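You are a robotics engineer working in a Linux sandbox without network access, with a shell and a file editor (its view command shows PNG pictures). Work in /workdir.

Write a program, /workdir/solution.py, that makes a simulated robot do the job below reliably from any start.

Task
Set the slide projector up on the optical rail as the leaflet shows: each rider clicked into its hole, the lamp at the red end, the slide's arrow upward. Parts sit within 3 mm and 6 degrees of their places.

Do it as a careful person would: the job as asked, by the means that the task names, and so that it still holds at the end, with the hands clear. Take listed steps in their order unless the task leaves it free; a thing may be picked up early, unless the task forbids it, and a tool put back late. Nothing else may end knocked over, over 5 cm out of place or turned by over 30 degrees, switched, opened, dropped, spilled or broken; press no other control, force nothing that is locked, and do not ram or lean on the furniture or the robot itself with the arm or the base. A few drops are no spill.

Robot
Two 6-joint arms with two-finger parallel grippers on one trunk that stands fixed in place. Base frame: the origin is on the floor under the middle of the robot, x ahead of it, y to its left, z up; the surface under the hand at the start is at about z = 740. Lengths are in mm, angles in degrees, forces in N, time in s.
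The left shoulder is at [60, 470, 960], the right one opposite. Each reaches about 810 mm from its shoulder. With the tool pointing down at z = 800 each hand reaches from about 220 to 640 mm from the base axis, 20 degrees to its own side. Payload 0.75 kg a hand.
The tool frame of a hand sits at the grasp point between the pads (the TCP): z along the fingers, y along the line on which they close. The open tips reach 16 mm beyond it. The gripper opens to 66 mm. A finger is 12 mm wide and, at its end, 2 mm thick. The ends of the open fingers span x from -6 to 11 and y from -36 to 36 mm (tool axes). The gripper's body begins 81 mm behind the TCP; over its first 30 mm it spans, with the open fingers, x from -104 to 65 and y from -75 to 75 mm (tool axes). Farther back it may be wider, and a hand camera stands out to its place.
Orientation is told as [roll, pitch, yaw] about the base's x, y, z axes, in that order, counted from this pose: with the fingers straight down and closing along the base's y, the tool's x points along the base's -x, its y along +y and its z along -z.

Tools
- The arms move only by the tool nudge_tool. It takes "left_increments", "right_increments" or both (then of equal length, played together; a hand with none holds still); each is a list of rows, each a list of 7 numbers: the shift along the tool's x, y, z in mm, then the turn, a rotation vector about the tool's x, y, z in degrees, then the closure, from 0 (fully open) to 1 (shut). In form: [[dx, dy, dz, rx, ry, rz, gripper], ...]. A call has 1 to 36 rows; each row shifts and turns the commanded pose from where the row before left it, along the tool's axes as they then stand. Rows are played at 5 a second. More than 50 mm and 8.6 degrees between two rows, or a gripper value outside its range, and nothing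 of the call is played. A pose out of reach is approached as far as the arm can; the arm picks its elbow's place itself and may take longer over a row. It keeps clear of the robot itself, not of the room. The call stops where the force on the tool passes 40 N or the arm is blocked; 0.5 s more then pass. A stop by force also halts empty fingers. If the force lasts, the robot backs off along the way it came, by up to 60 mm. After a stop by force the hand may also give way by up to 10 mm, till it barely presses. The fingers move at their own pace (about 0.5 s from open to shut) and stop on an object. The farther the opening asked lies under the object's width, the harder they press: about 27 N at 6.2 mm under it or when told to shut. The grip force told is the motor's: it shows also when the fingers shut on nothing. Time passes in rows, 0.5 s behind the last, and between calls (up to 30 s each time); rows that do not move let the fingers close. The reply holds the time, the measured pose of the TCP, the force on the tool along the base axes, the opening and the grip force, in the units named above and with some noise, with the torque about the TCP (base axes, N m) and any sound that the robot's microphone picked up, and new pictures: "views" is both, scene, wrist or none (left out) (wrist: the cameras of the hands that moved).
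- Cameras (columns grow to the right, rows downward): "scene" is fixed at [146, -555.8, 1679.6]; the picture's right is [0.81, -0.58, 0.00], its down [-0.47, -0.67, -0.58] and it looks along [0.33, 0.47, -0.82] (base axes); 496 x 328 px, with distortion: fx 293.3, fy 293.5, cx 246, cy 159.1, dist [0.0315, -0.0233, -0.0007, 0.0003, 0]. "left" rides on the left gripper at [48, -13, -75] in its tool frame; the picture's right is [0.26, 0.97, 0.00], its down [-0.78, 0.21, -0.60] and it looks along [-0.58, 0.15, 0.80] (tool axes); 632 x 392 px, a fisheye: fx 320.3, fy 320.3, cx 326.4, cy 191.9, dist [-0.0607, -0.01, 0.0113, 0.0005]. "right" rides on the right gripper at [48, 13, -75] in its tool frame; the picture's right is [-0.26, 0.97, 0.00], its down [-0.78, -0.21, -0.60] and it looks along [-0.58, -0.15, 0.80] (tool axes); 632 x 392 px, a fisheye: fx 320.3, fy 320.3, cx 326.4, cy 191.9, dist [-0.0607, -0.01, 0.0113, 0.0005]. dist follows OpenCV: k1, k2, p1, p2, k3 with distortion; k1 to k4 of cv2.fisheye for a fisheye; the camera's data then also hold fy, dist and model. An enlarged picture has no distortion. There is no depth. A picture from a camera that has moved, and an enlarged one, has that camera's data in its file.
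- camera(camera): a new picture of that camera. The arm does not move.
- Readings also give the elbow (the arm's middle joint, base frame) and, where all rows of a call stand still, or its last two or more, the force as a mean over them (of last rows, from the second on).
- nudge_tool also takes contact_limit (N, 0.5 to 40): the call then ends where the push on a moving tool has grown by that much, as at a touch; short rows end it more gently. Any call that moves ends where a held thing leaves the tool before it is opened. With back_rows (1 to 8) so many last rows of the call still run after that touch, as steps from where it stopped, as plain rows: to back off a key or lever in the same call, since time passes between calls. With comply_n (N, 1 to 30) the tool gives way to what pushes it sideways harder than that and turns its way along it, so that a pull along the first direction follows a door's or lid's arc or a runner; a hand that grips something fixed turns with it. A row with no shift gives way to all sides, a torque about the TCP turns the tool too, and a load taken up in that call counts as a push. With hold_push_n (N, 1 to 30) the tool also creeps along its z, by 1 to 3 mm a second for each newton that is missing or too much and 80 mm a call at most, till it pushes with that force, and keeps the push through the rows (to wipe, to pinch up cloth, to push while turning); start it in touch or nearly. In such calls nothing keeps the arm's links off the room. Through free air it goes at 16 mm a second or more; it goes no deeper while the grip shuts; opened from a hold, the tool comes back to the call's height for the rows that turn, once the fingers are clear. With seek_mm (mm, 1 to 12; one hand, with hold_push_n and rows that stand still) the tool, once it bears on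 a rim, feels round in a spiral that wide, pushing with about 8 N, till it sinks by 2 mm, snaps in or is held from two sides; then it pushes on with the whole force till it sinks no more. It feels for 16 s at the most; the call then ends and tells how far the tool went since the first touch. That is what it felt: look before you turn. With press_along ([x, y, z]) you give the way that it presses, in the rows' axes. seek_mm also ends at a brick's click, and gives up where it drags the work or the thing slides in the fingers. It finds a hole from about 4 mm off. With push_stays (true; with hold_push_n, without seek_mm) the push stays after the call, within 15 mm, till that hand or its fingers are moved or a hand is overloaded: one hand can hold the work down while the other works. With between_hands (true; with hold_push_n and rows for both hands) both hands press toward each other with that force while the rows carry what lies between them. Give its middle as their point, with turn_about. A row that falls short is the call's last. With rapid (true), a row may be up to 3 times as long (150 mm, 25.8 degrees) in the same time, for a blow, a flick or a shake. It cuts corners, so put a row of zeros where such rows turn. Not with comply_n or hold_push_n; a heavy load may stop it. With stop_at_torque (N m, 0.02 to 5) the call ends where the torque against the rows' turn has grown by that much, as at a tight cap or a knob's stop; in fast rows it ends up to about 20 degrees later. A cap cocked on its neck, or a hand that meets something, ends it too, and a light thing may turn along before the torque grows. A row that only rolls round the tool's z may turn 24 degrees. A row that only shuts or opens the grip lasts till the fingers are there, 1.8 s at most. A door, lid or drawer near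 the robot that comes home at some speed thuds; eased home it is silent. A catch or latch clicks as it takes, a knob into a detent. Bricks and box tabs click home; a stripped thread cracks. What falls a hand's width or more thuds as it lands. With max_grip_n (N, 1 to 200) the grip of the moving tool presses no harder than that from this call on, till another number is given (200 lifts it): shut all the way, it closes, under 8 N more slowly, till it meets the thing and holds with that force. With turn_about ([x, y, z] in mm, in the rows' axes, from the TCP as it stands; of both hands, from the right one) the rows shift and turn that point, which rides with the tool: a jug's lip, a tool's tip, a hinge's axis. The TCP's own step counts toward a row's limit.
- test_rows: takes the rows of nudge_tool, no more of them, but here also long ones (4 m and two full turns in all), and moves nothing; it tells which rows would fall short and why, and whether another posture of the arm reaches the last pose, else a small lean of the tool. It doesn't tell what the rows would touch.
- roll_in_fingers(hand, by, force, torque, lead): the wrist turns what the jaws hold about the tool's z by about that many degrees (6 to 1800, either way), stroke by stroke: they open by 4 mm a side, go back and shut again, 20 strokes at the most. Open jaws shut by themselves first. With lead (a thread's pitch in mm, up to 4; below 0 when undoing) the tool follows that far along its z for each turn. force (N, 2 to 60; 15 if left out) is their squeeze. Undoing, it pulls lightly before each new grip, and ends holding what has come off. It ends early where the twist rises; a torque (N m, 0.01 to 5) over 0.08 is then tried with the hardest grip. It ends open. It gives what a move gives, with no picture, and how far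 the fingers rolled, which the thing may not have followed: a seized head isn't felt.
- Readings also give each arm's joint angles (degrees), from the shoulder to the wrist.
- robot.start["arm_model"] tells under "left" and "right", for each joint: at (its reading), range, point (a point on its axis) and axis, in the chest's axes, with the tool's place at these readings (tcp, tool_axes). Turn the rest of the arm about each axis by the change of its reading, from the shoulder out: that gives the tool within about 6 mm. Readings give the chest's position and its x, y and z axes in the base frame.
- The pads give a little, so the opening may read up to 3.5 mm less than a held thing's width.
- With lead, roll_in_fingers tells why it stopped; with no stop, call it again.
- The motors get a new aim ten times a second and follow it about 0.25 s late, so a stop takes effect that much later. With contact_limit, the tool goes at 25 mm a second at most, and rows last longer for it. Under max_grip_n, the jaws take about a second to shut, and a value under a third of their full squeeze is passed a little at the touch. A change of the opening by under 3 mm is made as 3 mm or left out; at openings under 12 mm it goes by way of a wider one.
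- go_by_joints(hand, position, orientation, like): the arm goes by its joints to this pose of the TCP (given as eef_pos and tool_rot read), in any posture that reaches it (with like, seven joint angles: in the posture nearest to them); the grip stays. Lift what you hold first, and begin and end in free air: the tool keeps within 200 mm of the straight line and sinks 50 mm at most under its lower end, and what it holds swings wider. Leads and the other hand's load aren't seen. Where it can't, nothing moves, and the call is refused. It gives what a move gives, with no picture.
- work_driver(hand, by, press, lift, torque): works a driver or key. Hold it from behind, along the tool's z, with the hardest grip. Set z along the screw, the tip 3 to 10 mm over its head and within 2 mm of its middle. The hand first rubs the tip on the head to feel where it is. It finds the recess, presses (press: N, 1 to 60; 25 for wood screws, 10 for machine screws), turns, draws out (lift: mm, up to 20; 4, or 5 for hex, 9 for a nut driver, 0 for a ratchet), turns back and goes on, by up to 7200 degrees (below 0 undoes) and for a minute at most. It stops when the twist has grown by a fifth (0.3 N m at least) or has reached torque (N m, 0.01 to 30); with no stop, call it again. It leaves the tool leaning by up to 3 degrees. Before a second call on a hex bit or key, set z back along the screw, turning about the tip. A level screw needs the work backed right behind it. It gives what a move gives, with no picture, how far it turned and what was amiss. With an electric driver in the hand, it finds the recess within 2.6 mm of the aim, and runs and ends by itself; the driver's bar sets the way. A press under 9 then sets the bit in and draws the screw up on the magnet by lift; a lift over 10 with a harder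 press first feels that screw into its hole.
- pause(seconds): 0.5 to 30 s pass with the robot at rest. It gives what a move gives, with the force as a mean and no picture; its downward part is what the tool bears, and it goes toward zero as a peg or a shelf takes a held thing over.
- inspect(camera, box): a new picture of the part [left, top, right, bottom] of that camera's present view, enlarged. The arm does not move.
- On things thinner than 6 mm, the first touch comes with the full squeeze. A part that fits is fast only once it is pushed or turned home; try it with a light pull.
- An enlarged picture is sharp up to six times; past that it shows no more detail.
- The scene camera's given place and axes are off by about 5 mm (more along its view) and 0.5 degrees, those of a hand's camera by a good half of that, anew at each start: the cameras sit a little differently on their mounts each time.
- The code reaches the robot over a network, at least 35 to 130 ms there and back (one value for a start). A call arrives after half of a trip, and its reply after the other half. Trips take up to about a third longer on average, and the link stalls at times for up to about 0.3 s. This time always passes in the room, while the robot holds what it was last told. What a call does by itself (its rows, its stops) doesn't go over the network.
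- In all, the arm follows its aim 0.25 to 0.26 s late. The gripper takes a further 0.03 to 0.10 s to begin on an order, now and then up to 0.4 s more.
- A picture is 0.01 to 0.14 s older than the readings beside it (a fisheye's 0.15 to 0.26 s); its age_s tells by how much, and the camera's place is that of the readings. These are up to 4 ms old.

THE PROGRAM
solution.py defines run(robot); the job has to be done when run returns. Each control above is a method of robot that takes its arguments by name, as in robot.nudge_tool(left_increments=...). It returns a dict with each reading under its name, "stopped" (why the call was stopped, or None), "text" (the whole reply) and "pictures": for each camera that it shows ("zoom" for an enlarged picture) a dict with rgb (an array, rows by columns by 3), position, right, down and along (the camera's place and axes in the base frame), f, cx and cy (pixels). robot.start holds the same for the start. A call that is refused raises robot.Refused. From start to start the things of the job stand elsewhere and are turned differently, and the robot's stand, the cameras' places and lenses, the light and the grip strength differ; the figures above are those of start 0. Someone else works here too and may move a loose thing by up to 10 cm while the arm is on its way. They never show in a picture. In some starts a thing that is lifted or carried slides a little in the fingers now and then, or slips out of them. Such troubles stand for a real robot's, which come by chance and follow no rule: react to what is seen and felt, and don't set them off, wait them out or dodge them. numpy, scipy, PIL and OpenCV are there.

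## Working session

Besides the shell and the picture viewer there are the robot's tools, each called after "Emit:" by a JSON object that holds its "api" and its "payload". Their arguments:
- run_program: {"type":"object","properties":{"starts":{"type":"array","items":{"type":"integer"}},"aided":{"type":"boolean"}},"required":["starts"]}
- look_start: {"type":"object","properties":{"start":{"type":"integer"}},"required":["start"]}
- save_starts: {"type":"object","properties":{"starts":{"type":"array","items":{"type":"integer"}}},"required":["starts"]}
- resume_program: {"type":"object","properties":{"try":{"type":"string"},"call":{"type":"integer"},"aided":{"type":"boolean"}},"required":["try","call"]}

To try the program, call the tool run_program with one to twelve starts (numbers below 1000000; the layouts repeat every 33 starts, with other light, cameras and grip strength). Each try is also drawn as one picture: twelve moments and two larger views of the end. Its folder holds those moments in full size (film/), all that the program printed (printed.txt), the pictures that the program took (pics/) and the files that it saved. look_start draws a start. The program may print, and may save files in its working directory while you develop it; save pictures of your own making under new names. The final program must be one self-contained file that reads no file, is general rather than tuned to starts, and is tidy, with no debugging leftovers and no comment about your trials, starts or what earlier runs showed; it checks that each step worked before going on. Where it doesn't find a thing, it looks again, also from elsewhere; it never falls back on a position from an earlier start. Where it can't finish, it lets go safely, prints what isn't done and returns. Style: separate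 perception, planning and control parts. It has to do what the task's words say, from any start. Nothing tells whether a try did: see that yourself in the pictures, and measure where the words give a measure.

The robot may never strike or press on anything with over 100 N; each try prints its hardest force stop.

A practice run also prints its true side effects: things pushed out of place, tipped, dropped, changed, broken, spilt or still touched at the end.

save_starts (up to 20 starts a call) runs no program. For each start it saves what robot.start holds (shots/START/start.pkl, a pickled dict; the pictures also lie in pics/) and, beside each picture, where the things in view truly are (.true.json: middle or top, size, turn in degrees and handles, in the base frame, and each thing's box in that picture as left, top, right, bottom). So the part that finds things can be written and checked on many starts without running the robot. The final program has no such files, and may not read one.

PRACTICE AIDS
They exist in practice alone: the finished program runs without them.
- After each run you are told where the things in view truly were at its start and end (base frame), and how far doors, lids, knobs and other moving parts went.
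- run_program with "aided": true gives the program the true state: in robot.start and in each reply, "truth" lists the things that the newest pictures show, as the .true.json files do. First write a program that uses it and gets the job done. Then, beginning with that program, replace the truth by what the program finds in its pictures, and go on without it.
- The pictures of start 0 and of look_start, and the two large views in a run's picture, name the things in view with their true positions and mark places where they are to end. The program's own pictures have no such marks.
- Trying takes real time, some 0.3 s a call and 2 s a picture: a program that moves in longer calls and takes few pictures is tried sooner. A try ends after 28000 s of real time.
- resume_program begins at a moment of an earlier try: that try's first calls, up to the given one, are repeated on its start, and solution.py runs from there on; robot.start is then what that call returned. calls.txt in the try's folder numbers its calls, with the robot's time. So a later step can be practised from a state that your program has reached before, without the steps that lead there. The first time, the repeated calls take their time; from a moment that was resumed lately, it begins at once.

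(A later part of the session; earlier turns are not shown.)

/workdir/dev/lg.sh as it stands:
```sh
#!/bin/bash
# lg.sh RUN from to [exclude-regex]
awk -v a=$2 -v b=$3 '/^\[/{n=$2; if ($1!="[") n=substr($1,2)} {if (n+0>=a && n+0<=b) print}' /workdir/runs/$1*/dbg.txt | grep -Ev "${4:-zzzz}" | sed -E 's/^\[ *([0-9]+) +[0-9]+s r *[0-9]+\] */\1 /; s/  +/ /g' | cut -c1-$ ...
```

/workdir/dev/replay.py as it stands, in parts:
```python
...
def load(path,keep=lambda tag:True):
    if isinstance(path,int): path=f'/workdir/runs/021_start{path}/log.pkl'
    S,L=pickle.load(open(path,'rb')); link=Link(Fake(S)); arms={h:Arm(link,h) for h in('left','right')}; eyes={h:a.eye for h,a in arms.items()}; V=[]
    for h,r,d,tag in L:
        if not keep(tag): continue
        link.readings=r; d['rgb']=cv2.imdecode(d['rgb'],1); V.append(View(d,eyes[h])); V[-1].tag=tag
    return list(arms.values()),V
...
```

```bash
cd /workdir/dev && W=200 ./lg.sh 027_start188 581 690 'travel|fingers' | head -150
```

```text
581 match #581 assembly sup 0.83 n 175 [-0. 0.1 0.3 -0.2 -0.3 0.1]
581 match #581 screen sup 0.96 n 104 col 0.87 [-0.3 0. -1.4 -0.2 0.8 0.6]
581 PUT screen [ 431.7 -160.7 835.3] tilt 1 screen at station 5 [-0.4 0. -0. -0.2 0.8 0.6] gap -0.0
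581 SEATED screen at station 5 gap -0.0 
581 plan yellow filter [665.9 419.1 771.4] 2.9 left pinch 2 slant 11 q [ 2 62 38 11 75 -94] -> yellow filter at station 1 left pinch 2 slant 8 q [ 44 36 72 6 67 -47]
586 match #586 yellow filter sup 0.72 n 64 col 0.72 [-2.8 -5.8 4.1 -4.2 2.3 -0.3]
588 inch z818.7 [0.9 0.5 7.7] F [-4.9 0.4 1.4]
589 inch z805.8 [2.7 0.6 5.2] F [-4.1 -0.1 2.1]
590 inch z796.9 [2.5 0. 6. ] F [ 3.3 -0.1 0.6]
591 inch z792.0 [-2.6 0.1 -8.6] F [12.4 -0.8 -1.4]
592 inch z792.0 [-0.7 -0.7 -1.2] F [-6.1 0.4 -1.1]
593 gripped 49.0 pad [ 4.7 -0.7 40.8]
595 TROUBLE the left arm fell short of its aim: out of reach
596 plan yellow filter [664. 420.5 781.6] held 1.7 left pinch 2 slant 8 q [ 3 70 19 8 90 -91] -> yellow filter at station 1 left pinch 2 slant 8 q [ 44 36 72 6 67 -47]
598 match #598 yellow filter sup 0.63 n 69 col 0.96 [ 1.4 -1.9 -3.7 -1.9 0.9 -1.3]
598 match #598 assembly sup 0.71 n 642 [-0.9 1.1 -0.9 0.5 0.1 0. ]
598 match #598 assembly sup 0.74 n 61 [-0.4 -0.3 0.4 0.1 0.4 0.1]
600 match #600 yellow filter sup 0.69 n 70 col 0.88 [ 0. 0.2 0.5 0.4 -0.3 0.1]
600 match #600 assembly sup 0.70 n 567 [ 0.3 0.2 0.3 0.1 -0.2 0.1]
600 match #600 assembly sup 0.87 n 67 [-0. 0. 0.1 0.2 -0.2 0.1]
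601 inch z864.4 [0.7 1.1 0.1] F [ 6.9 -6.8 -0.6]
602 inch z861.4 [ 0.2 0.3 -0.2] F [ 6.5 -5.5 0.2]
603 inch z859.7 [-0.7 0. -0.4] F [ 6.7 -6.3 0.3]
604 inch z858.6 [-0.6 -0.2 -0.8] F [ 7. -6.4 -0.8]
605 inch z853.3 [0.2 0.3 0.8] F [ 5.2 -5.7 1.8]
606 inch z849.8 [ 0.7 -0.2 4.5] F [-0.8 0.6 -0.2]
607 inch z849.8 [ 0.9 -0.6 0.6] F [ 3.8 -5.1 2.2]
607 offer IN [ 0.9 -0.6 29.1] F [ 3.8 -5.1 2.2] spot [ 0.9 -0.6 29.1]
608 match #608 yellow filter sup 0.51 n 71 col 0.80 [ 4. -0.1 -0.7 -0.4 -6. 0.1]
608 match #608 yellow filter sup 0.50 n 71 col 0.79 [ 3.6 -0. 0.4 -0.5 -6.3 0.1]
608 match #608 yellow filter sup 0.54 n 74 col 0.08 [ 11.8 -0.6 -4.4 -3.7 -11.3 1.8]
608 match #608 yellow filter sup 0.44 n 74 col 0.37 [ 9.1 2.5 -4.3 2.4 0.8 2.8]
609 plan yellow filter [429. 96.5 875.2] held 3.1 left pinch 2 slant 9 q [ 44 32 73 4 68 -45] -> yellow filter at station 1 left pinch 2 slant 8 q [ 44 35 74 5 64 -46]
611 match #611 yellow filter sup 0.62 n 70 col 0.83 [ 0.1 0.6 -2.1 0.3 -0.8 0.1]
611 match #611 assembly sup 0.65 n 623 [ 1.1 -0.1 -1. 0.1 0.1 -0.4]
611 match #611 assembly sup 0.32 n 69 [-0.9 1.1 0. -0.8 -2.9 0.1]
611 TROUBLE the lamp is not where it was
614 inch z749.8 [-3. 1.2 -4.3] F [ 1. -2. 3.5]
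615 inch z742.8 [-1.8 0.3 -3. ] F [-7.8 2. 1.6]
621 match #621 assembly sup 0.65 n 879 [ 0.1 0.2 -0.9 0.8 -0.5 8.1]
621 match #621 assembly sup 0.65 n 879 [ 0.1 0.2 -0.9 0.7 -0.5 0.1]
621 match #621 assembly sup 0.65 n 879 [ 0.1 0.2 -0.9 0.7 -0.6 -7.9]
621 match #621 rail sup 0.81 n 51 col 0.00 [-0.3 -0.4 0.5 -0.1 0.1 0. ]
621 match #621 assembly sup 0.30 n 1170 [ -2.8 -30.3 15.7 -0.5 1.2 3.9]
621 match #621 rail sup 0.29 n 159 col 0.00 [ 0.8 0.2 -0.9 -0. 0.4 0.1]
621 match #621 assembly sup 0.30 n 1253 [-51.9 -55.7 2.1 -1.7 1.6 1.3]
621 match #621 rail sup 0.29 n 188 col 0.00 [ 0.8 0.6 -0.5 -0.1 0.3 -0.1]
621 match #621 assembly sup 0.32 n 1332 [ -1. -21.5 8.9 0.3 1.5 -5.9]
621 match #621 rail sup 0.30 n 197 col 0.00 [-0.2 -0.2 0.6 0. -0.4 -0. ]
623 match #623 assembly sup 0.70 n 835 [ 1. -1.7 -0.5 -0. -0.2 8.1]
623 match #623 assembly sup 0.70 n 835 [ 0.7 -1.8 -0.5 -0. -0.2 0.1]
623 match #623 assembly sup 0.70 n 835 [ 0.5 -1.9 -0.5 -0.1 -0.2 -7.9]
623 match #623 rail sup 0.88 n 168 col 0.50 [-0.1 -0.3 0.5 0.1 -0.1 -0.2]
624 match #624 lamp sup 0.29 n 40 col 0.00 [-0.1 -0.9 -0.9 0.7 0.1 -0.2]
624 audit lamp at station 1 False 
625 match #625 holder sup 0.92 n 132 col 0.97 [-0.6 1.1 -0.1 0.4 -0. -0.3]
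625 audit holder at station 4 True 
626 match #626 holder sup 0.93 n 85 col 0.76 [-0.9 0.9 0.2 0. 0.1 0. ]
626 audit holder at station 3 True 
627 match #627 holder sup 0.92 n 122 col 0.92 [-0.8 0.8 0.2 0.4 -0.1 0.8]
627 audit holder at station 2 True 
628 match #628 screen sup 0.96 n 30 col 0.50 [ 0.2 -0.3 0.7 0.6 0. -1. ]
628 audit screen at station 5 True 
630 match #630 assembly sup 0.59 n 1119 [-0.6 0.7 -0.8 0.1 -0.1 8.2]
630 match #630 assembly sup 0.59 n 1120 [-0.5 0.8 -0.7 0.1 -0. 0.3]
630 match #630 assembly sup 0.59 n 1120 [-0.3 0.9 -1. 0. -0.2 -7.8]
630 match #630 rail sup 0.86 n 109 col 0.00 [ 0.1 -0.4 0.4 0.2 0.2 0. ]
631 match #631 lamp sup 0.34 n 204 col 0.17 [ 1. -0.4 -1.6 -2.2 -1.5 -0.9]
631 audit lamp at station 1 False 
634 match #634 assembly sup 0.61 n 749 [ 0.2 0.9 -2.3 -0.1 0.2 7.9]
634 match #634 assembly sup 0.61 n 749 [ 0.3 0.8 -2.3 -0.1 0.3 -0. ]
634 match #634 assembly sup 0.61 n 749 [ 0.4 0.8 -2.3 -0.1 0.3 -8. ]
634 match #634 rail sup 0.78 n 154 col 0.00 [-0.2 -0.1 0.4 -0.2 -0.2 -0.1]
635 match #635 lamp sup 0.21 n 59 col 0.06 [ 6.5 -3.7 -4.4 1.6 2.9 0.2]
635 audit lamp at station 1 False 
637 match #637 assembly sup 0.68 n 796 [-0.8 0.7 -2. 0.4 0.3 7.9]
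637 match #637 assembly sup 0.68 n 796 [-0.7 0.8 -2. 0.5 0.3 -0.1]
637 match #637 assembly sup 0.68 n 796 [-0.6 0.9 -2. 0.5 0.3 -8.1]
637 match #637 rail sup 0.81 n 62 col 0.00 [-0. -0. -0.5 -0.1 0.2 0. ]
638 match #638 lamp sup 0.42 n 109 col 0.07 [ 1.9 1.6 1.2 -3.3 -0.5 0.5]
638 audit lamp at station 1 False 
640 match #640 assembly sup 0.58 n 1129 [ 0.4 -0.9 -1.6 0.1 0.2 7.9]
640 match #640 assembly sup 0.58 n 1129 [ 0.3 -1. -1.6 0.1 0.2 -0.1]
640 match #640 assembly sup 0.58 n 1129 [ 0.2 -1. -1.6 0.2 0.2 -8.1]
640 match #640 rail sup 0.83 n 116 col 0.66 [ 0.1 -0.2 -0.4 0.1 0.1 -0.1]
641 match #641 lamp sup 0.34 n 127 col 0.18 [ 3.5 -5.3 -3.4 -2.5 -3.9 -1.3]
641 audit lamp at station 1 False 
643 recognise #643 lamp 0.68 [492.6 162.5 782.6] tilt 2
643 recognise #643 lamp 0.50 [478.5 158.3 797.4] tilt 88
643 recognise #643 lamp 0.53 [473.1 169.4 824.5] tilt 91
643 match #643 lamp sup 0.33 n 133 col 0.07 [ 5.9 -9.5 4.3 15.9 6.9 0.7]
645 recognise #645 lamp 0.64 [515. 181.9 765.2] tilt 90
645 match #645 lamp sup 0.25 n 209 col 0.08 [-12.1 -3.3 -5.4 2.6 -13.9 8.6]
647 recognise #647 lamp 0.67 [514.1 182.5 766.6] tilt 91
647 match #647 lamp sup 0.68 n 151 col 0.81 [-2.7 -1.3 -0.7 -0.6 1.6 0.8]
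647 PUT lamp [514.1 182.5 766.6] tilt 91
649 recognise #649 yellow filter 0.25 [548.8 183.1 748.2] tilt 80
649 match #649 yellow filter sup 0.53 n 52 col 0.07 [10.8 -1.5 6.8 -1.1 1.6 1.4]
655 recognise #655 yellow filter 0.16 [584.6 216.5 779.7] tilt 23
678 recognise #678 yellow filter 0.30 [ 415.6 -407.6 749.2] tilt 90
681 recognise #681 yellow filter 0.26 [671. 239.6 763.4] tilt 76
684 recognise #684 yellow filter 0.24 [ 743.2 -211.8 772.9] tilt 2
686 recognise #686 yellow filter 0.28 [ 630.6 -303.2 776.1] tilt 19
688 recognise #688 yellow filter 0.27 [ 638.1 -316.3 776.7] tilt 25
688 plan blue lens [ 462.6 -387.3 773.1] 1.4 right pinch 1 slant 23 q [ 1 27 108 31 48 -110] -> blue lens at station 2 right pinch 1 slant 22 q [ 50 55 40 16 69 -44]
690 match #690 blue lens sup 0.69 n 59 col 0.52 [ 0.7 1.4 0.7 -0.2 -0.9 -0.2]
```

View /workdir/runs/027_start188/film.png

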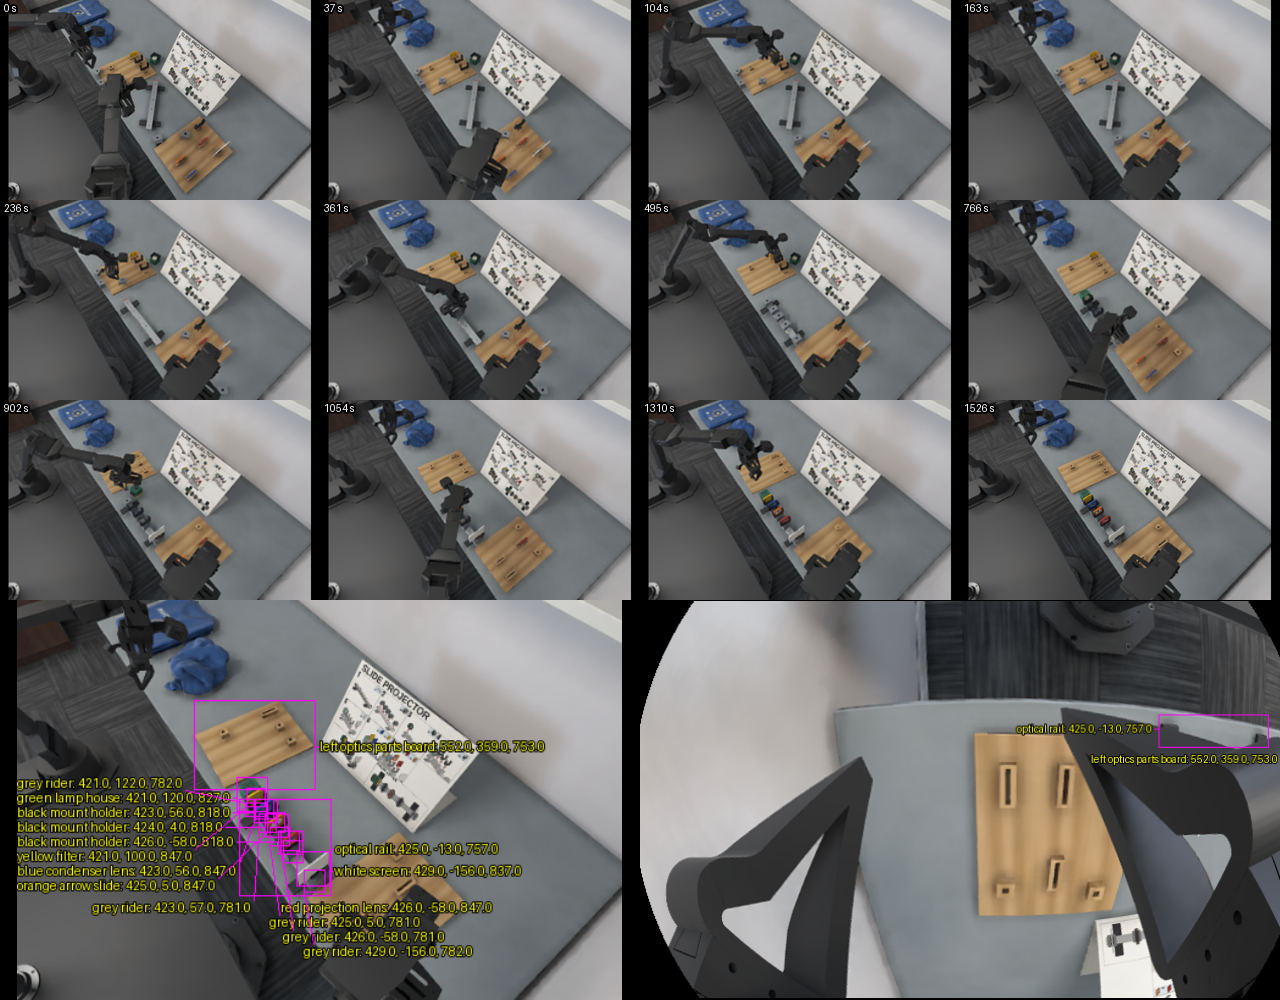

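```bash
cd /workdir/dev && python3 ov.py 027_start188 600,608,611,647,887,897 0.8 3
```

```text
(no output)
```

View /workdir/tmp/a.png

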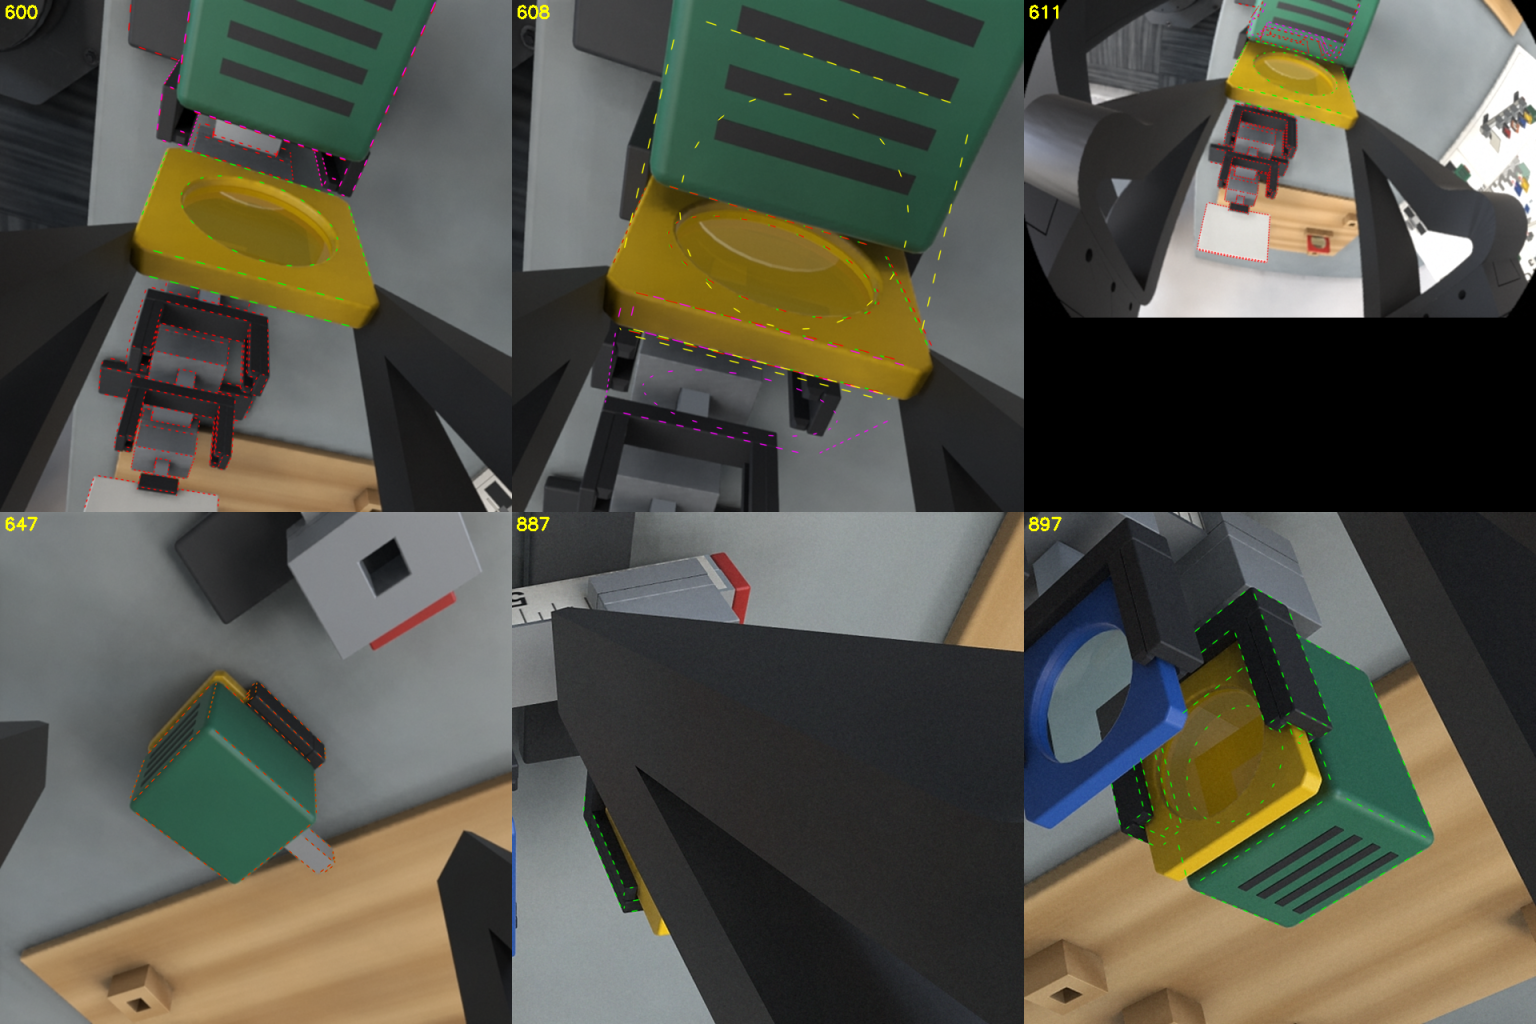

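```bash
cd /workdir; for d in runs/027_*; do echo -n "$d "; grep "SEATED rider" $d/dbg.txt | awk '{printf "%s ", $(NF-1)}'; echo; done; cd dev; W=160 ./lg.sh 027_start188 325 338 'match|fingers'; W=160 ./lg.sh 027_start188 272 285 'match|fingers'
```

```text
runs/027_start136 0.8 -0.0 0.3 0.3 -0.7 
runs/027_start146 0.7 0.8 -0.4 0.1 0.1 
runs/027_start147 0.3 -0.1 -0.1 0.4 -0.2 
runs/027_start148 0.9 -0.7 -0.1 -0.2 1.1 
runs/027_start149 0.9 -0.6 -0.1 -0.2 0.3 
runs/027_start150 0.6 1.6 -0.0 0.2 -0.6 
runs/027_start151 1.7 3.5 0.2 -0.4 0.1 
runs/027_start152 0.4 -0.1 0.3 0.1 -0.1 
runs/027_start153 0.4 0.1 -0.2 -0.6 -0.3 
runs/027_start154 0.9 0.0 -0.0 -0.7 0.3 
runs/027_start156 0.5 -0.1 -0.7 0.2 0.0 
runs/027_start188 0.9 -0.9 -0.8 0.4 1.1 
325 inch z783.5 [-0.5 -0.9 0.4] F [-0.6 -1.4 1.4]
326 inch z780.1 [-0.3 0.3 0. ] F [ 0.3 -1.5 1.8]
327 inch z778.2 [-1. 0.6 0.1] F [-1.4 -0.8 1.4]
328 inch z777.1 [ 0.3 0.2 -0.6] F [-0.1 0.8 1.6]
329 inch z772.0 [0.5 0.5 1.6] F [-0.4 -0.4 1.8]
330 inch z769.1 [0.5 0.3 2.1] F [-3.3 -2. 4.4]
331 inch z767.9 [0.6 0.1 0.3] F [-1.1 -0.8 8.1]
331 offer IN [0.6 0.1 6.8] F [-1.1 -0.8 8.1] spot [0.5 0.3 9.9]
332 lean 13.05 [ 431.7 -161.1 767.6] F [0.2 1. 8.7]
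333 lean 21.75 [ 431.7 -161.1 766.3] F [ 3.9 4.7 14.3]
334 heard: snap
334 lean 29 [ 431.8 -161. 762.8] F [ 5.9 5.7 16.4]
335 lean 2 [ 431.7 -161.1 762.4] F [-0.7 -0.7 1.5]
335 home True [0.4 0.1 1.1] F [-0.7 -0.7 1.5]
337 travel [-0.6 0.4 -0.4] 0.2 slack [0.16, 0.86, 0.31]
338 SEATED rider at station 5 gap 1.1 clicked
338 plan lamp [780.3 313.7 766.1] inf left pinch 0 slant -90 q [ 6 91 11 64 153 61] -> lamp at station 1 left pinch 0 slant -0 q [ 43 106 23 -180 129 -134]
338 plan lamp [780.3 313.7 766.1] inf left pinch 0 slant -90 q [ 6 91 11 64 153 61] -> lamp at station 1 left pinch 0 slant -0 q [ 43 106 23 -180 129 -134]
338 plan lamp [780.3 313.7 766.1] inf left pinch 0 slant -90 q [ 6 91 11 64 153 61] -> lamp at station 1 left pinch 0 slant -0 q [ 43 106 23 -180 129 -134]
338 plan lamp [780.3 313.7 766.1] inf left pinch 0 slant -90 q [ 6 91 11 64 153 61] -> lamp at station 1 left pinch 0 slant -0 q [ 43 106 23 -180 129 -134]
338 plan holder [655.8 342.2 785.5] 0.1 left pinch 0 slant 15 q [13 53 57 -3 55 10] -> holder at station 2 left pinch 0 slant 15 q [ 53 43 70 -14 59 60]
338 plan holder [650.6 267.2 785.6] 0.2 left pinch 0 slant 15 q [20 57 48 -5 60 18] -> holder at station 2 left pinch 0 slant 15 q [ 53 43 70 -14 59 60]
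272 inch z784.3 [-0.4 0.4 1.3] F [0.3 0.2 2.1]
273 inch z780.5 [-0.9 -0.2 -0.8] F [-2.8 -2.6 1.6]
274 inch z778.0 [-0.6 0.2 0.2] F [-1.4 -2.1 0.5]
275 inch z773.6 [-0.4 -0. 0. ] F [-2.3 -1.5 1.1]
276 inch z769.1 [-0.4 0.5 2.1] F [-3.4 -2.7 4.2]
277 inch z767.8 [-0.3 -0.2 1.3] F [-3.9 -4.9 6.2]
278 lean 9 [430.1 -63. 767.5] F [2.3 1.9 7.1]
278 offer IN [-0.6 -0.2 6.2] F [2.3 1.9 7.1] spot [-0.4 0.5 9.9]
279 lean 13.05 [430.3 -62.9 766.3] F [ 4.3 5.7 11.7]
280 lean 21.75 [430.2 -62.7 765.1] F [ 0.5 -0.1 16.8]
281 heard: snap
281 lean 29 [430.3 -62.7 761.6] F [ 5.5 6. 24.4]
282 lean 2 [430.3 -62.8 761.7] F [1.2 2.6 3.7]
282 home True [-0.4 -0.1 0.4] F [1.2 2.6 3.7]
284 travel [ 2.1 1.2 -1.6] 0.3 slack [0.13, 0.86, 0.39]
285 SEATED rider at station 4 gap 0.4 clicked
285 plan rider [ 566.5 -225.4 768.5] 0.2 right pinch 0 slant 15 q [ 25 45 76 5 45 -17] -> rider at station 5 right pinch 0 slant 15 q [ 35 34 94 18 45 -68]
```

```bash
cd /workdir && ls shots/3 shots/3/pics; python3 -c "
import json,glob
f=glob.glob('shots/3/pics/*scene*.true.json')[0]
d=json.load(open(f))
for t in (d if isinstance(d,list) else d.get('things',d)): print(t)
" | cut -c1-250 | head -8; cd dev; grep -n "SEATED\|press\|TROUBLE" ../runs/027_start151/dbg.txt ../runs/027_start150/dbg.txt | cut -c1-160
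```

```text
shots/3:
pics
start.pkl

shots/3/pics:
000_left.json
000_left.png
000_left.true.json
000_right.json
000_right.png
000_right.true.json
000_scene.json
000_scene.png
000_scene.true.json
{'name': 'optical rail', 'centre': [476.0, -41.0, 757.0], 'size': [329.0, 120.0, 34.0], 'yaw': -86.0, 'tilt': 0, 'foot_top_z': [740.0, 774.0], 'box': [242, 128, 320, 208]}
{'name': 'green lamp house', 'centre': [742.0, 441.0, 767.0], 'size': [54.0, 60.0, 92.0], 'yaw': 46.0, 'tilt': 90, 'foot_top_z': [740.0, 794.0], 'box': [79, 211, 117, 242]}
{'name': 'black mount holder', 'centre': [542.0, 210.0, 787.0], 'size': [14.0, 60.0, 76.0], 'yaw': -93.0, 'tilt': 0, 'foot_top_z': [749.0, 825.0], 'box': [201, 190, 221, 214]}
{'name': 'black mount holder', 'centre': [546.0, 285.0, 787.0], 'size': [14.0, 60.0, 76.0], 'yaw': -93.0, 'tilt': 0, 'foot_top_z': [749.0, 825.0], 'box': [180, 208, 201, 232]}
{'name': 'black mount holder', 'centre': [553.0, -277.0, 787.0], 'size': [14.0, 60.0, 76.0], 'yaw': -90.0, 'tilt': 0, 'foot_top_z': [749.0, 825.0], 'box': [297, 92, 315, 111]}
{'name': 'white screen', 'centre': [538.0, -432.0, 805.0], 'size': [12.0, 90.0, 112.0], 'yaw': -90.0, 'tilt': 0, 'foot_top_z': [749.0, 861.0], 'box': [323, 60, 336, 77]}
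{'name': 'yellow filter', 'centre': [550.0, 365.0, 774.0], 'size': [6.0, 50.0, 50.0], 'yaw': -93.0, 'tilt': 0, 'foot_top_z': [749.0, 799.0], 'box': [161, 236, 177, 256]}
{'name': 'blue condenser lens', 'centre': [363.0, -432.0, 774.0], 'size': [6.0, 50.0, 50.0], 'yaw': -90.0, 'tilt': 0, 'foot_top_z': [749.0, 799.0], 'box': [369, 98, 386, 113]}
../runs/027_start151/dbg.txt:169:[ 144  245s r 292] SEATED rider at station 1 gap 1.7 clicked
../runs/027_start151/dbg.txt:211:[ 177  287s r 334] SEATED rider at station 2 gap 3.5 clicked
../runs/027_start151/dbg.txt:251:[ 208  326s r 382] SEATED rider at station 3 gap 0.2 clicked
../runs/027_start151/dbg.txt:295:[ 242  369s r 427] SEATED rider at station 4 gap -0.4 clicked
../runs/027_start151/dbg.txt:336:[ 274  406s r 470] SEATED rider at station 5 gap 0.1 clicked
../runs/027_start151/dbg.txt:405:[ 330  489s r 648] SEATED lamp at station 1 gap -0.3 
../runs/027_start151/dbg.txt:448:[ 362  529s r 701] SEATED holder at station 2 gap -0.2 
../runs/027_start151/dbg.txt:490:[ 394  564s r 745] SEATED holder at station 3 gap 0.1 
../runs/027_start151/dbg.txt:539:[ 433  610s r 796] SEATED holder at station 4 gap -0.3 
../runs/027_start151/dbg.txt:585:[ 469  650s r 853] SEATED screen at station 5 gap -0.7 
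../runs/027_start151/dbg.txt:637:[ 508  700s r 916] SEATED yellow filter at station 1 gap 21.6 
../runs/027_start151/dbg.txt:638:[ 508  700s r 916] press yellow filter at station 1 gap 21.6 left pinch 16 slant 11 q [ 53  30  77   7  65 -40]
../runs/027_start151/dbg.txt:660:[ 526  720s r 944] SEATED yellow filter at station 1 gap 4.5 
../runs/027_start151/dbg.txt:661:[ 526  720s r 944] press yellow filter at station 1 gap 4.5 left pinch 16 slant -0 q [ 56  38  65   0  77 -34]
../runs/027_start151/dbg.txt:682:[ 543  739s r 969] SEATED yellow filter at station 1 gap 1.5 
../runs/027_start151/dbg.txt:729:[ 577  784s r1024] SEATED blue lens at station 2 gap 1.1 
../runs/027_start151/dbg.txt:775:[ 610  825s r1083] SEATED slide at station 3 gap 1.5 
../runs/027_start151/dbg.txt:823:[ 646  871s r1143] SEATED red lens at station 4 gap 1.6 
../runs/027_start150/dbg.txt:106:[  95  162s r 217] TROUBLE the rail is not where it was
../runs/027_start150/dbg.txt:184:[ 151  239s r 303] SEATED rider at station 1 gap 0.6 clicked
../runs/027_start150/dbg.txt:228:[ 185  280s r 345] SEATED rider at station 2 gap 1.6 clicked
../runs/027_start150/dbg.txt:268:[ 216  316s r 388] SEATED rider at station 3 gap -0.0 clicked
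../runs/027_start150/dbg.txt:314:[ 252  359s r 437] SEATED rider at station 4 gap 0.2 clicked
../runs/027_start150/dbg.txt:355:[ 284  395s r 480] SEATED rider at station 5 gap -0.6 clicked
../runs/027_start150/dbg.txt:426:[ 342  479s r 649] SEATED lamp at station 1 gap -0.1 
../runs/027_start150/dbg.txt:473:[ 378  521s r 697] SEATED holder at station 2 gap -0.0 
../runs/027_start150/dbg.txt:512:[ 407  555s r 742] SEATED holder at station 3 gap -0.0 
../runs/027_start150/dbg.txt:558:[ 443  598s r 788] SEATED holder at station 4 gap 0.6 
../runs/027_start150/dbg.txt:600:[ 475  634s r 835] SEATED screen at station 5 gap -1.7 
../runs/027_start150/dbg.txt:647:[ 509  678s r 894] SEATED yellow filter at station 1 gap 19.1 
../runs/027_start150/dbg.txt:648:[ 509  678s r 894] press yellow filter at station 1 gap 19.1 left pinch 16 slant 11 q [ 51  32  74   8  66 -43]
../runs/027_start150/dbg.txt:670:[ 527  698s r 924] SEATED yellow filter at station 1 gap 6.0 
../runs/027_start150/dbg.txt:671:[ 527  698s r 924] press yellow filter at station 1 gap 6.0 left pinch 16 slant -0 q [ 54  39  63   0  78 143]
../runs/027_start150/dbg.txt:692:[ 544  721s r 952] SEATED yellow filter at station 1 gap 2.1 
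../runs/027_start150/dbg.txt:738:[ 577  766s r1001] SEATED blue lens at station 2 gap 1.2 
../runs/027_start150/dbg.txt:785:[ 611  804s r1058] SEATED slide at station 3 gap 1.3 
../runs/027_start150/dbg.txt:833:[ 646  845s r1119] SEATED red lens at station 4 gap 1.5 
```

```bash
cd /workdir && cat src/20_picture.py src/35_find.py
```

```text
# =============================================================================
# Perception: pictures, and shapes fitted to their edges
# =============================================================================

class Picture:
    """A camera picture. All poses that go with it are told in the camera's frame."""

    DIRECTIONS = 12

    def __init__(self, data):
        self.rgb = np.asarray(data["rgb"])
        self.size = np.array(self.rgb.shape[1::-1])
        self.focal = float(data["f"])
        self.centre = np.array([data["cx"], data["cy"]], float)
        self.fisheye = np.asarray(data["dist"], float) if data.get("model") == "fisheye" else None
        self.usable = np.zeros(self.rgb.shape[:2], np.uint8)
        self.usable[3:-3, 3:-3] = 1
        if self.fisheye is not None:
            rows, columns = np.indices(self.usable.shape)
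            self.usable[np.hypot(columns - self.centre[0], rows - self.centre[1]) > 0.97 * self.focal] = 0

    def _bend(self, angle):
        return angle * np.polyval([*self.fisheye[::-1], 1], angle ** 2)

    def project(self, points):
        points = np.asarray(points, float)
        if self.fisheye is None:
            scale = 1 / np.maximum(points[..., 2], 1.0)
        else:
            aside = np.maximum(length(points[..., :2]), 1e-9)
            scale = self._bend(np.minimum(np.arctan2(aside, points[..., 2]), 1.6)) / aside
        return self.centre + self.focal * points[..., :2] * scale[..., None]

    def rays(self, pixels):
        flat = (np.asarray(pixels, float) - self.centre) / self.focal
        aside = np.maximum(length(flat), 1e-9)[..., None]
        angle = np.arctan(aside)
        if self.fisheye is not None:
            for _ in range(8):
                angle = angle + aside - self._bend(angle)
        return np.concatenate([flat / aside * np.sin(angle), np.cos(angle)], -1)

    def sees(self, pixels):
        spots = np.clip(np.rint(pixels), 0, self.size - 1).astype(int)
        return self.usable[spots[..., 1], spots[..., 0]] > 0

    def cover(self, points, margin):
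        """Takes the convex outline of these points out of the usable area."""
        hull = cv2.convexHull(np.clip(self.project(points), -2e4, 2e4).astype(np.int32))
        cv2.fillConvexPoly(self.usable, hull, 0)
        cv2.polylines(self.usable, [hull], True, 0, max(1, round(2 * np.radians(margin) * self.focal)))

    def shrunk(self, focal):
        """The same picture with at most this focal length."""
        factor = min(1.0, focal / self.focal)
        if factor > 0.75:
            return self
        size = np.rint(self.size * factor).astype(int)
        factor = size[0] / self.size[0]
        small = Picture({"rgb": cv2.resize(self.rgb, size, interpolation=cv2.INTER_AREA), "f": self.focal * factor,
                         **dict(zip(("cx", "cy"), (self.centre + 0.5) * factor - 0.5))})
        small.fisheye = self.fisheye
        small.usable &= cv2.erode(cv2.resize(self.usable, size, interpolation=cv2.INTER_NEAREST_EXACT), None)
        return small

    @cached_property
    def colours(self):
        """Log brightness, red over green, and green over blue."""
        mix = np.array([[0.3, 0.5, 0.2], [1, -1, 0], [0, 1, -1]], np.float32)
        return np.log(cv2.GaussianBlur(self.rgb.astype(np.float32), (0, 0), 0.7) + 10) @ mix.T

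    def sample(self, image, points):
        """The image's values at these points, and which of them are in view."""
        pixels = self.project(points)
        spots = np.clip(np.rint(pixels), 0, self.size - 1).astype(int)
        return image[spots[..., 1], spots[..., 0]], self.sees(pixels)

    @cached_property
    def tones(self):
        """Log brightness and two colour contrasts, in which edges are measured."""
        mix = np.array([[0.3, 0.5, 0.2], [1.2, -1.2, 0], [0.5, 0.5, -1.0]], np.float32)
        return cv2.GaussianBlur(np.log(self.rgb.astype(np.float32) + 25) @ mix.T, (0, 0), 0.7)

    @cached_property
    def edge_maps(self):
        """For each edge direction, how near each pixel lies to such an edge (half size)."""
        smooth = cv2.GaussianBlur(self.tones, (0, 0), 0.6)
        gx, gy = (cv2.Sobel(smooth, cv2.CV_32F, *order) / 8 for order in ((1, 0), (0, 1)))
        xx, yy, xy = dot(gx, gx), dot(gy, gy), dot(gx, gy)
        strength, angle = np.sqrt(np.hypot(xx - yy, 2 * xy)), np.arctan2(2 * xy, xx - yy) / 2
        rows, columns = np.indices(angle.shape, np.float32)
        across = [cv2.remap(strength, columns + k * np.cos(angle), rows + k * np.sin(angle), cv2.INTER_LINEAR)
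                  for k in (-1, 1, -4, 4)]
        ridge = np.maximum(strength - np.minimum(*across[2:]) - np.median(strength), 0)
        ridge = ridge / (ridge + 0.008) * (strength >= np.maximum(*across[:2])) * self.usable
        maps = []
        for index in range(self.DIRECTIONS):
            aligned = ridge * np.clip(2 * np.cos(angle - np.float32(np.pi * index / self.DIRECTIONS)) ** 24, 0, 1)
            thick = cv2.dilate(aligned, np.ones((3, 3), np.uint8))
            maps.append(cv2.GaussianBlur(thick, (0, 0), 1.3)[::2, ::2])
        return np.array(maps)

    def crossings(self, pixels, normals, spans, reach):
        """Offsets and weights of the edges that cross each sample's normal."""
        offsets = np.arange(-reach - 5, reach + 6, dtype=float)
        tangents = normals[:, ::-1] * [-1, 1] * np.clip(spans, 2, 24)[:, None]
        grid = (pixels[:, None, None] + offsets[:, None] * normals[:, None, None]
                + np.linspace(-0.45, 0.45, 7)[:, None, None] * tangents[:, None, None]).astype(np.float32)
        profile = cv2.remap(self.tones, grid.reshape(len(pixels), -1, 2), None, cv2.INTER_LINEAR,
                            borderMode=cv2.BORDER_REPLICATE).reshape(*grid.shape[:3], 3).mean(1)
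        slope = (profile[:, 5:-3] - profile[:, 3:-5]) / 2 - (profile[:, 8:] - profile[:, :-8]) / 16
        strength = length(slope) * (dot(slope, profile[:, 5:-3] - profile[:, 3:-5]) > 0)
        strength = np.minimum(strength, length(profile[:, 5:-3] - profile[:, 3:-5]) / 2)
        before, here, after = strength[:, :-2], strength[:, 1:-1], strength[:, 2:]
        places = offsets[5:-5] + 0.5 * (after - before) / np.maximum(2 * here - before - after, 1e-6)
        peaks = np.maximum(here - 1.5 * np.median(here), 0) * ((here > before) & (here >= after))
        peaks *= self.sees(grid[:, 3, 5:-5])
        best = np.argsort(-peaks, axis=1)[:, :4]
        peaks = np.take_along_axis(peaks, best, 1)
        weights = peaks / (peaks + 0.006) * np.sqrt(peaks / (peaks[:, :1] + 1e-9))
        return np.clip(np.take_along_axis(places, best, 1), -99, 99), weights


class Fit:
    """A shape's fitted pose, the share of its edges that were found there, and how sure the pose is."""

    def __init__(self, frame, support=0.0, count=0, information=None):
        self.frame, self.support, self.count = frame, support, count
        self.information = np.zeros((6, 6)) if information is None else information


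def visible_edges(picture, shape, frame, others=()):
    """Points (shape's frame), pixels, normals and pixel lengths of the edge samples in view."""
    points, tangents, spans = shape.outline(inverse(frame)[:3, 3])
    seen = apply(frame, points)
    pixels = picture.project(seen)
    run = picture.project(seen + 0.1 * tangents @ frame[:3, :3].T) - pixels
    keep = picture.sees(pixels) & (length(run) * length(seen) > 0.02 * picture.focal)
    for other, other_frame in others:
        back = inverse(other_frame)
        keep[keep] = ~other.hides(back[:3, 3], apply(back, 0.985 * seen[keep]))
    return points[keep], pixels[keep], unit(run[keep])[:, ::-1] * [1, -1], (10 * length(run) * spans)[keep]


def search_shape(picture, shape, frames, reach, others=(), keep=3):
    """Slides each pose over the picture by up to reach degrees.

    Gives the best matches: score, pose tried, and the slide as a rotation about the camera.
    """
    span = int(np.radians(reach) * picture.focal / 2) + 1
    maps = np.pad(picture.edge_maps, ((0, 0), (span, span), (span, span)))
    windows = np.lib.stride_tricks.sliding_window_view(maps, (2 * span + 1,) * 2, (1, 2))
    found = []
    for frame in frames:
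        points, pixels, normals, _ = visible_edges(picture, shape, frame, others)
        if len(points) < 10:
            continue
        spots = np.rint(pixels / 2).astype(int)
        directions = np.rint(np.arctan2(normals[:, 1], normals[:, 0]) / np.pi * picture.DIRECTIONS).astype(int)
        scores = windows[directions % picture.DIRECTIONS, spots[:, 1], spots[:, 0]].sum(0) / (len(points) + 10)
        for _ in range(min(keep, 1 + 4 // len(frames))):
            row, column = np.unravel_index(scores.argmax(), scores.shape)
            found.append((float(scores[row, column]), frame, pixels.mean(0), 2.0 * (np.array([column, row]) - span)))
            scores[max(row - 2, 0):row + 3, max(column - 2, 0):column + 3] = 0
    found.sort(key=lambda entry: -entry[0])
    return [(score, frame, swing(*picture.rays([middle, middle + slide])))
            for score, frame, middle, slide in found[:keep]]


def fit_shape(pictures, shape, frame, spread, others=(), reach=3.0, expected=None):
    """Pulls a pose onto the pictures' edges, which lie up to reach mm away.

    spread tells how far the pose may lie from the expected one: six deviations
    or a covariance, for a step in the shape's axes.
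    """
    expected = frame if expected is None else expected
    spread = np.asarray(spread, float)
    prior = np.linalg.inv(spread) if spread.ndim == 2 else np.diag(spread ** -2.0)
    result = Fit(frame)
    for width in (reach, reach / 2, reach / 4, 0.5, 0.0):
        tracks = []
        for picture in pictures:
            points, pixels, normals, spans = visible_edges(picture, shape, frame, others)
            if len(points) >= 4:
                scale = picture.focal / length(apply(frame, points)).mean()
                blur = max(0.6 + picture.focal / 2500, 0.5 * width * scale)
                places, weights = picture.crossings(pixels, normals, spans, int(2.2 * blur) + 3)
                tracks.append((picture, points, normals, dot(pixels, normals)[:, None] + places, weights, blur))
        if not tracks:
            return result
        for _ in range(3):
            information, pull, support = np.zeros((6, 6)), np.zeros(6), []
            for picture, points, normals, places, weights, blur in tracks:
                probes = apply(frame, points[:, None] + 0.01 * np.vstack([np.zeros(3), np.eye(3)]))
                along = dot(picture.project(probes), normals[:, None])
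                slope = (along[:, 1:] - along[:, :1]) / 0.01
                jacobian = np.hstack([slope, np.radians(np.cross(points, slope))])
                misses = places - along[:, :1]
                match = weights * np.exp(-0.5 * (misses / blur) ** 2)
                share = match / (match.sum(1, keepdims=True) + 0.2)
                information += (jacobian.T * share.sum(1)) @ jacobian / (2 * blur ** 2)
                pull += jacobian.T @ dot(share, misses) / (2 * blur ** 2)
                support.append(1.2 * share.sum(1))
            frame = frame @ step_pose(np.linalg.solve(information + prior,
                                                      pull + prior @ step_between(frame, expected)))
        support = np.concatenate(support)
        result = Fit(frame, support.mean(), len(support), information)
    return result


def camera_pose(data):
    axes = np.array([data["right"], data["down"], data["along"]], float).T
    return pose(turn(turn_of(axes)), data["position"])


def find_camera_mount(picture, nominal, opening):
    """Where a hand camera truly sits in the tool frame, told by its view of the fingers."""
    fingers, tool = finger_outline(opening), inverse(nominal)
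    tries = [shift(*unit(tool[:3, 3]) * depth) @ tool for depth in range(-9, 10, 3)]
    fits = [fit_shape([picture], fingers, pose(tool[:3, :3], slide @ frame[:3, 3]), [5, 5, 5, 0.3, 0.3, 0.3],
                      reach=2, expected=tool) for _, frame, slide in search_shape(picture, fingers, tries, 6)]
    best = max(fits, key=lambda fit: fit.support)
    return inverse(best.frame) if best.support > 0.7 else None


def cover_fingers(picture, mount, opening):
    for hull, side in itertools.product(FINGER_HULLS, (-1, 1)):
        picture.cover(apply(inverse(mount), np.vstack([finger_points(hull, side, opening + give)
                                                       for give in (0, 1.5)])), 0.6)
FAINT, PLAUSIBLE, LIKELY, CERTAIN = 0.36, 0.48, 0.62, 0.74


def propose(views, kind, ground, taken, near=None):
    """Places that show a patch of the part's colour and size, the likeliest first."""
    clear = ground.top & (ground.strange == 0)
    boxes = np.vstack([apply(frame, shape.corners) for shape, frame in taken])
    free, backdrop = clear_of(boxes) > 10, np.where(depth_in(clear) > 6, 1, 0.15)
    width = kind.shape.radius / 3.2 / GROUND.cell
    heights, scores = ground.table + np.array([15, 12 + 0.55 * kind.shape.high[:, 2].max()]), []
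    for height in heights:
        points, votes, weights = GROUND.points(height), 0, 0.05
        for view in views:
            colours, seen = view.colours_at(points)
            eye = view.camera[:3, 3]
            seen &= clear_of(eye + (boxes - eye) * (eye[2] - height) / np.maximum(eye[2] - boxes[..., 2:], 40)) > 8
            rays = unit(eye - points)
            telling = GROUND.at(backdrop, points - rays * (height - ground.table) / rays[..., 2:])
            weight = seen * rays[..., 2] ** 4 * np.sqrt(telling)
            votes += weight * np.sqrt(telling) * likeness(colours, kind.colour) * (1 - likeness(colours, "table"))
            weights += weight
        evidence = votes / weights * free
        scores.append(cv2.GaussianBlur(evidence, (0, 0), width) - 1.2 * cv2.GaussianBlur(evidence, (0, 0), 3 * width))
    best = np.max(scores, axis=0) * free * (depth_in(~clear) < 50)
    if near is not None:
        best *= 2 / (1 + (length(GROUND.places - near[:2]) / 115) ** 6)
    elif kind.fixture:
        best *= 1 + 1.5 * (depth_in(ground.boards == 0) < 20)
    while best.max() > 0.02:
        cell = np.unravel_index(best.argmax(), best.shape)
        yield np.array([*GROUND.places[cell], heights[np.argmax([score[cell] for score in scores])]])
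        best[length(GROUND.places - GROUND.places[cell]) < 1.1 * kind.shape.radius] = 0


def lay(shape, rotation, place, floor):
    """The pose of a shape that is turned so, with its middle over the place, resting on the floor."""
    frame = pose(rotation, np.r_[place[:2], 0] - rotation @ shape.middle)
    return shift(z=floor - apply(frame, shape.corners)[..., 2].min()) @ frame


def face_down(side):
    """A rotation that turns this side of a part downward."""
    return turn(180 * EX) if side[2] > 0.5 else swing(side, -EZ)


def fixtures(kind, frame):
    """The wooden socket or stand that a part is in, if it stands upright on a board."""
    upright = max((frame @ twin for twin in kind.twins), key=lambda twin: twin[2, 2])
    stands = kind.fixture and upright[2, 2] > 0.98 and upright[2, 3] < Calibration.TABLE + 20
    return [(kind.fixture, upright)] if stands else []


def colour_share(view, kind, frame, others=()):
    """How much of the part's surface in view has the colour that it should have."""
    points, names = kind.shape.skin
    points = apply(frame, points[names == kind.colour])
    colours, seen = view.colours_at(points)
    for shape, shape_frame in [(kind.shape, frame), *others]:
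        back = inverse(shape_frame)
        seen &= ~shape.hides(apply(back, view.camera[:3, 3]), apply(back, points))
    return likeness(colours[seen], kind.colour).sum() / (seen.sum() + 1)


def belief(view, kind, fit, others=()):
    """How well edges and colour bear out a fit, from 0 to 1."""
    return fit.support * fit.count / (fit.count + 5) * min(1, 0.4 + 2.5 * colour_share(view, kind, fit.frame, others))


def heed_arrow(view, kind, frame):
    """A part's pose; for a slide whose face shows, turned by quarters so that its z axis follows the arrow."""
    facing = unit(apply(inverse(frame), view.camera[:3, 3]) - kind.shape.middle)[0]
    if kind is not SLIDE or abs(facing) < 0.22:
        return frame
    marks = [(np.sign(facing), y, z) for y, z in ((-4.5, 29), (4.5, 29), (0, 33), (0, 19))]
    return min((frame @ quarter for quarter in QUARTERS),
               key=lambda turned: view.colours_at(apply(turned, marks))[0][:, 0].mean())


def recognise(view, kind, place, floor, others=()):
    """Finds a part that lies near this place in any attitude. Gives the belief in it and its pose."""
    shape, camera = kind.shape, view.camera
    back, distance = inverse(camera), length(place - camera[:3, 3])
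    small = view.shrunk(1.3 * distance)
    tries = [lay(shape, turn(EZ * yaw) @ face_down(side), place, floor)
             for side in (-EZ, EZ, -EX, EY, EX, -EY)[:6 if len(kind.twins) == 1 else 4] for yaw in range(0, 360, 10)]
    nods = [np.zeros(3), 5 * EZ, -5 * EZ] + [turn(EZ * way) @ (11 * EX) for way in range(0, 360, 60)]
    for reach, keep in ((0.6 * shape.radius + 10, 16), (6, 8), (6, 6)):
        found = []
        for _, tried, slide in search_shape(small, shape, back @ tries, np.degrees(reach / distance), keep=4 * keep):
            frame, ray = camera @ tried, camera[:3, :3] @ slide @ apply(tried, shape.middle)
            middle = camera[:3, 3] + ray * (apply(frame, shape.middle)[2] - camera[2, 3]) / ray[2]
            if all(angle_apart(rival, frame @ twin) > 7 for rival, _ in found for twin in kind.twins):
                found.append((frame, middle))
        tries = [lay(shape, turn(nod) @ frame[:3, :3], middle, floor) for frame, middle in found[:keep] for nod in nods]
    fits = []
    for frame in tries[::len(nods)]:
        frame, wobble = max((frame @ twin for twin in kind.twins), key=lambda twin: twin[2, 2]), 8
        if fixtures(kind, frame):
            frame, wobble = lay(shape, swing(frame[:3, 2], EZ) @ frame[:3, :3], apply(frame, shape.middle), floor), 2
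        hiding = [(other, back @ other_frame) for other, other_frame in [*others, *fixtures(kind, frame)]]
        fit = fit_shape([view], shape, back @ frame, [8, 8, 8, wobble, wobble, 8], hiding, reach=5)
        fit.frame = camera @ fit.frame
        fits.append((belief(view, kind, fit, others), fit.frame))
    return max(fits, key=lambda entry: entry[0])


def is_possible(shape, frame, floor, others):
    """Whether a shape at this pose keeps out of the floor and of other things."""
    skin = apply(frame, shape.skin[0][::3])
    return skin[:, 2].min() > floor - 9 and all((other.distance(apply(inverse(other_frame), skin)) < -3).mean() < 0.06
                                                for other, other_frame in others)


def turned_like(frame, model):
    """The pose or its half turn, whichever points the same way as the model."""
    return max((frame @ half for half in HALF_TURNS), key=lambda turned: turned[:3, 0] @ model[:3, 0])


def find_rail(view, shape, guesses, wobble):
    """The best fit of the rail, bare or with parts on it, near these poses.

    The camera may be turned by wobble degrees.
    """
    fits = []
    for guess in guesses:
        spread = np.diag(np.square([8, 8, 1, 0.1, 0.1, 3])) + spread_at(
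            inverse(view.camera) @ guess, wobble * np.array([1.5, 1.5, 4, 1, 1, 1]))
        fits.append(view.match(shape, guess, spread))
    return max(fits, key=lambda fit: fit.support * fit.count / (fit.count + 30)
               + 0.3 * colour_share(view, RAIL, fit.frame, [(shape, fit.frame)]))


def shows_rail(view, shape, fit):
    """Whether the rail's own edges bear out a fit of the rail, bare or with parts on it."""
    if shape is RAIL_SHAPE:
        return fit.support > LIKELY and fit.count > 90
    bare = view.match(RAIL_SHAPE, fit.frame, [1, 1, 1, 0.4, 0.4, 0.4], [(shape, fit.frame)])
    return fit.support > 0.42 and bare.support > LIKELY and bare.count > 60
```

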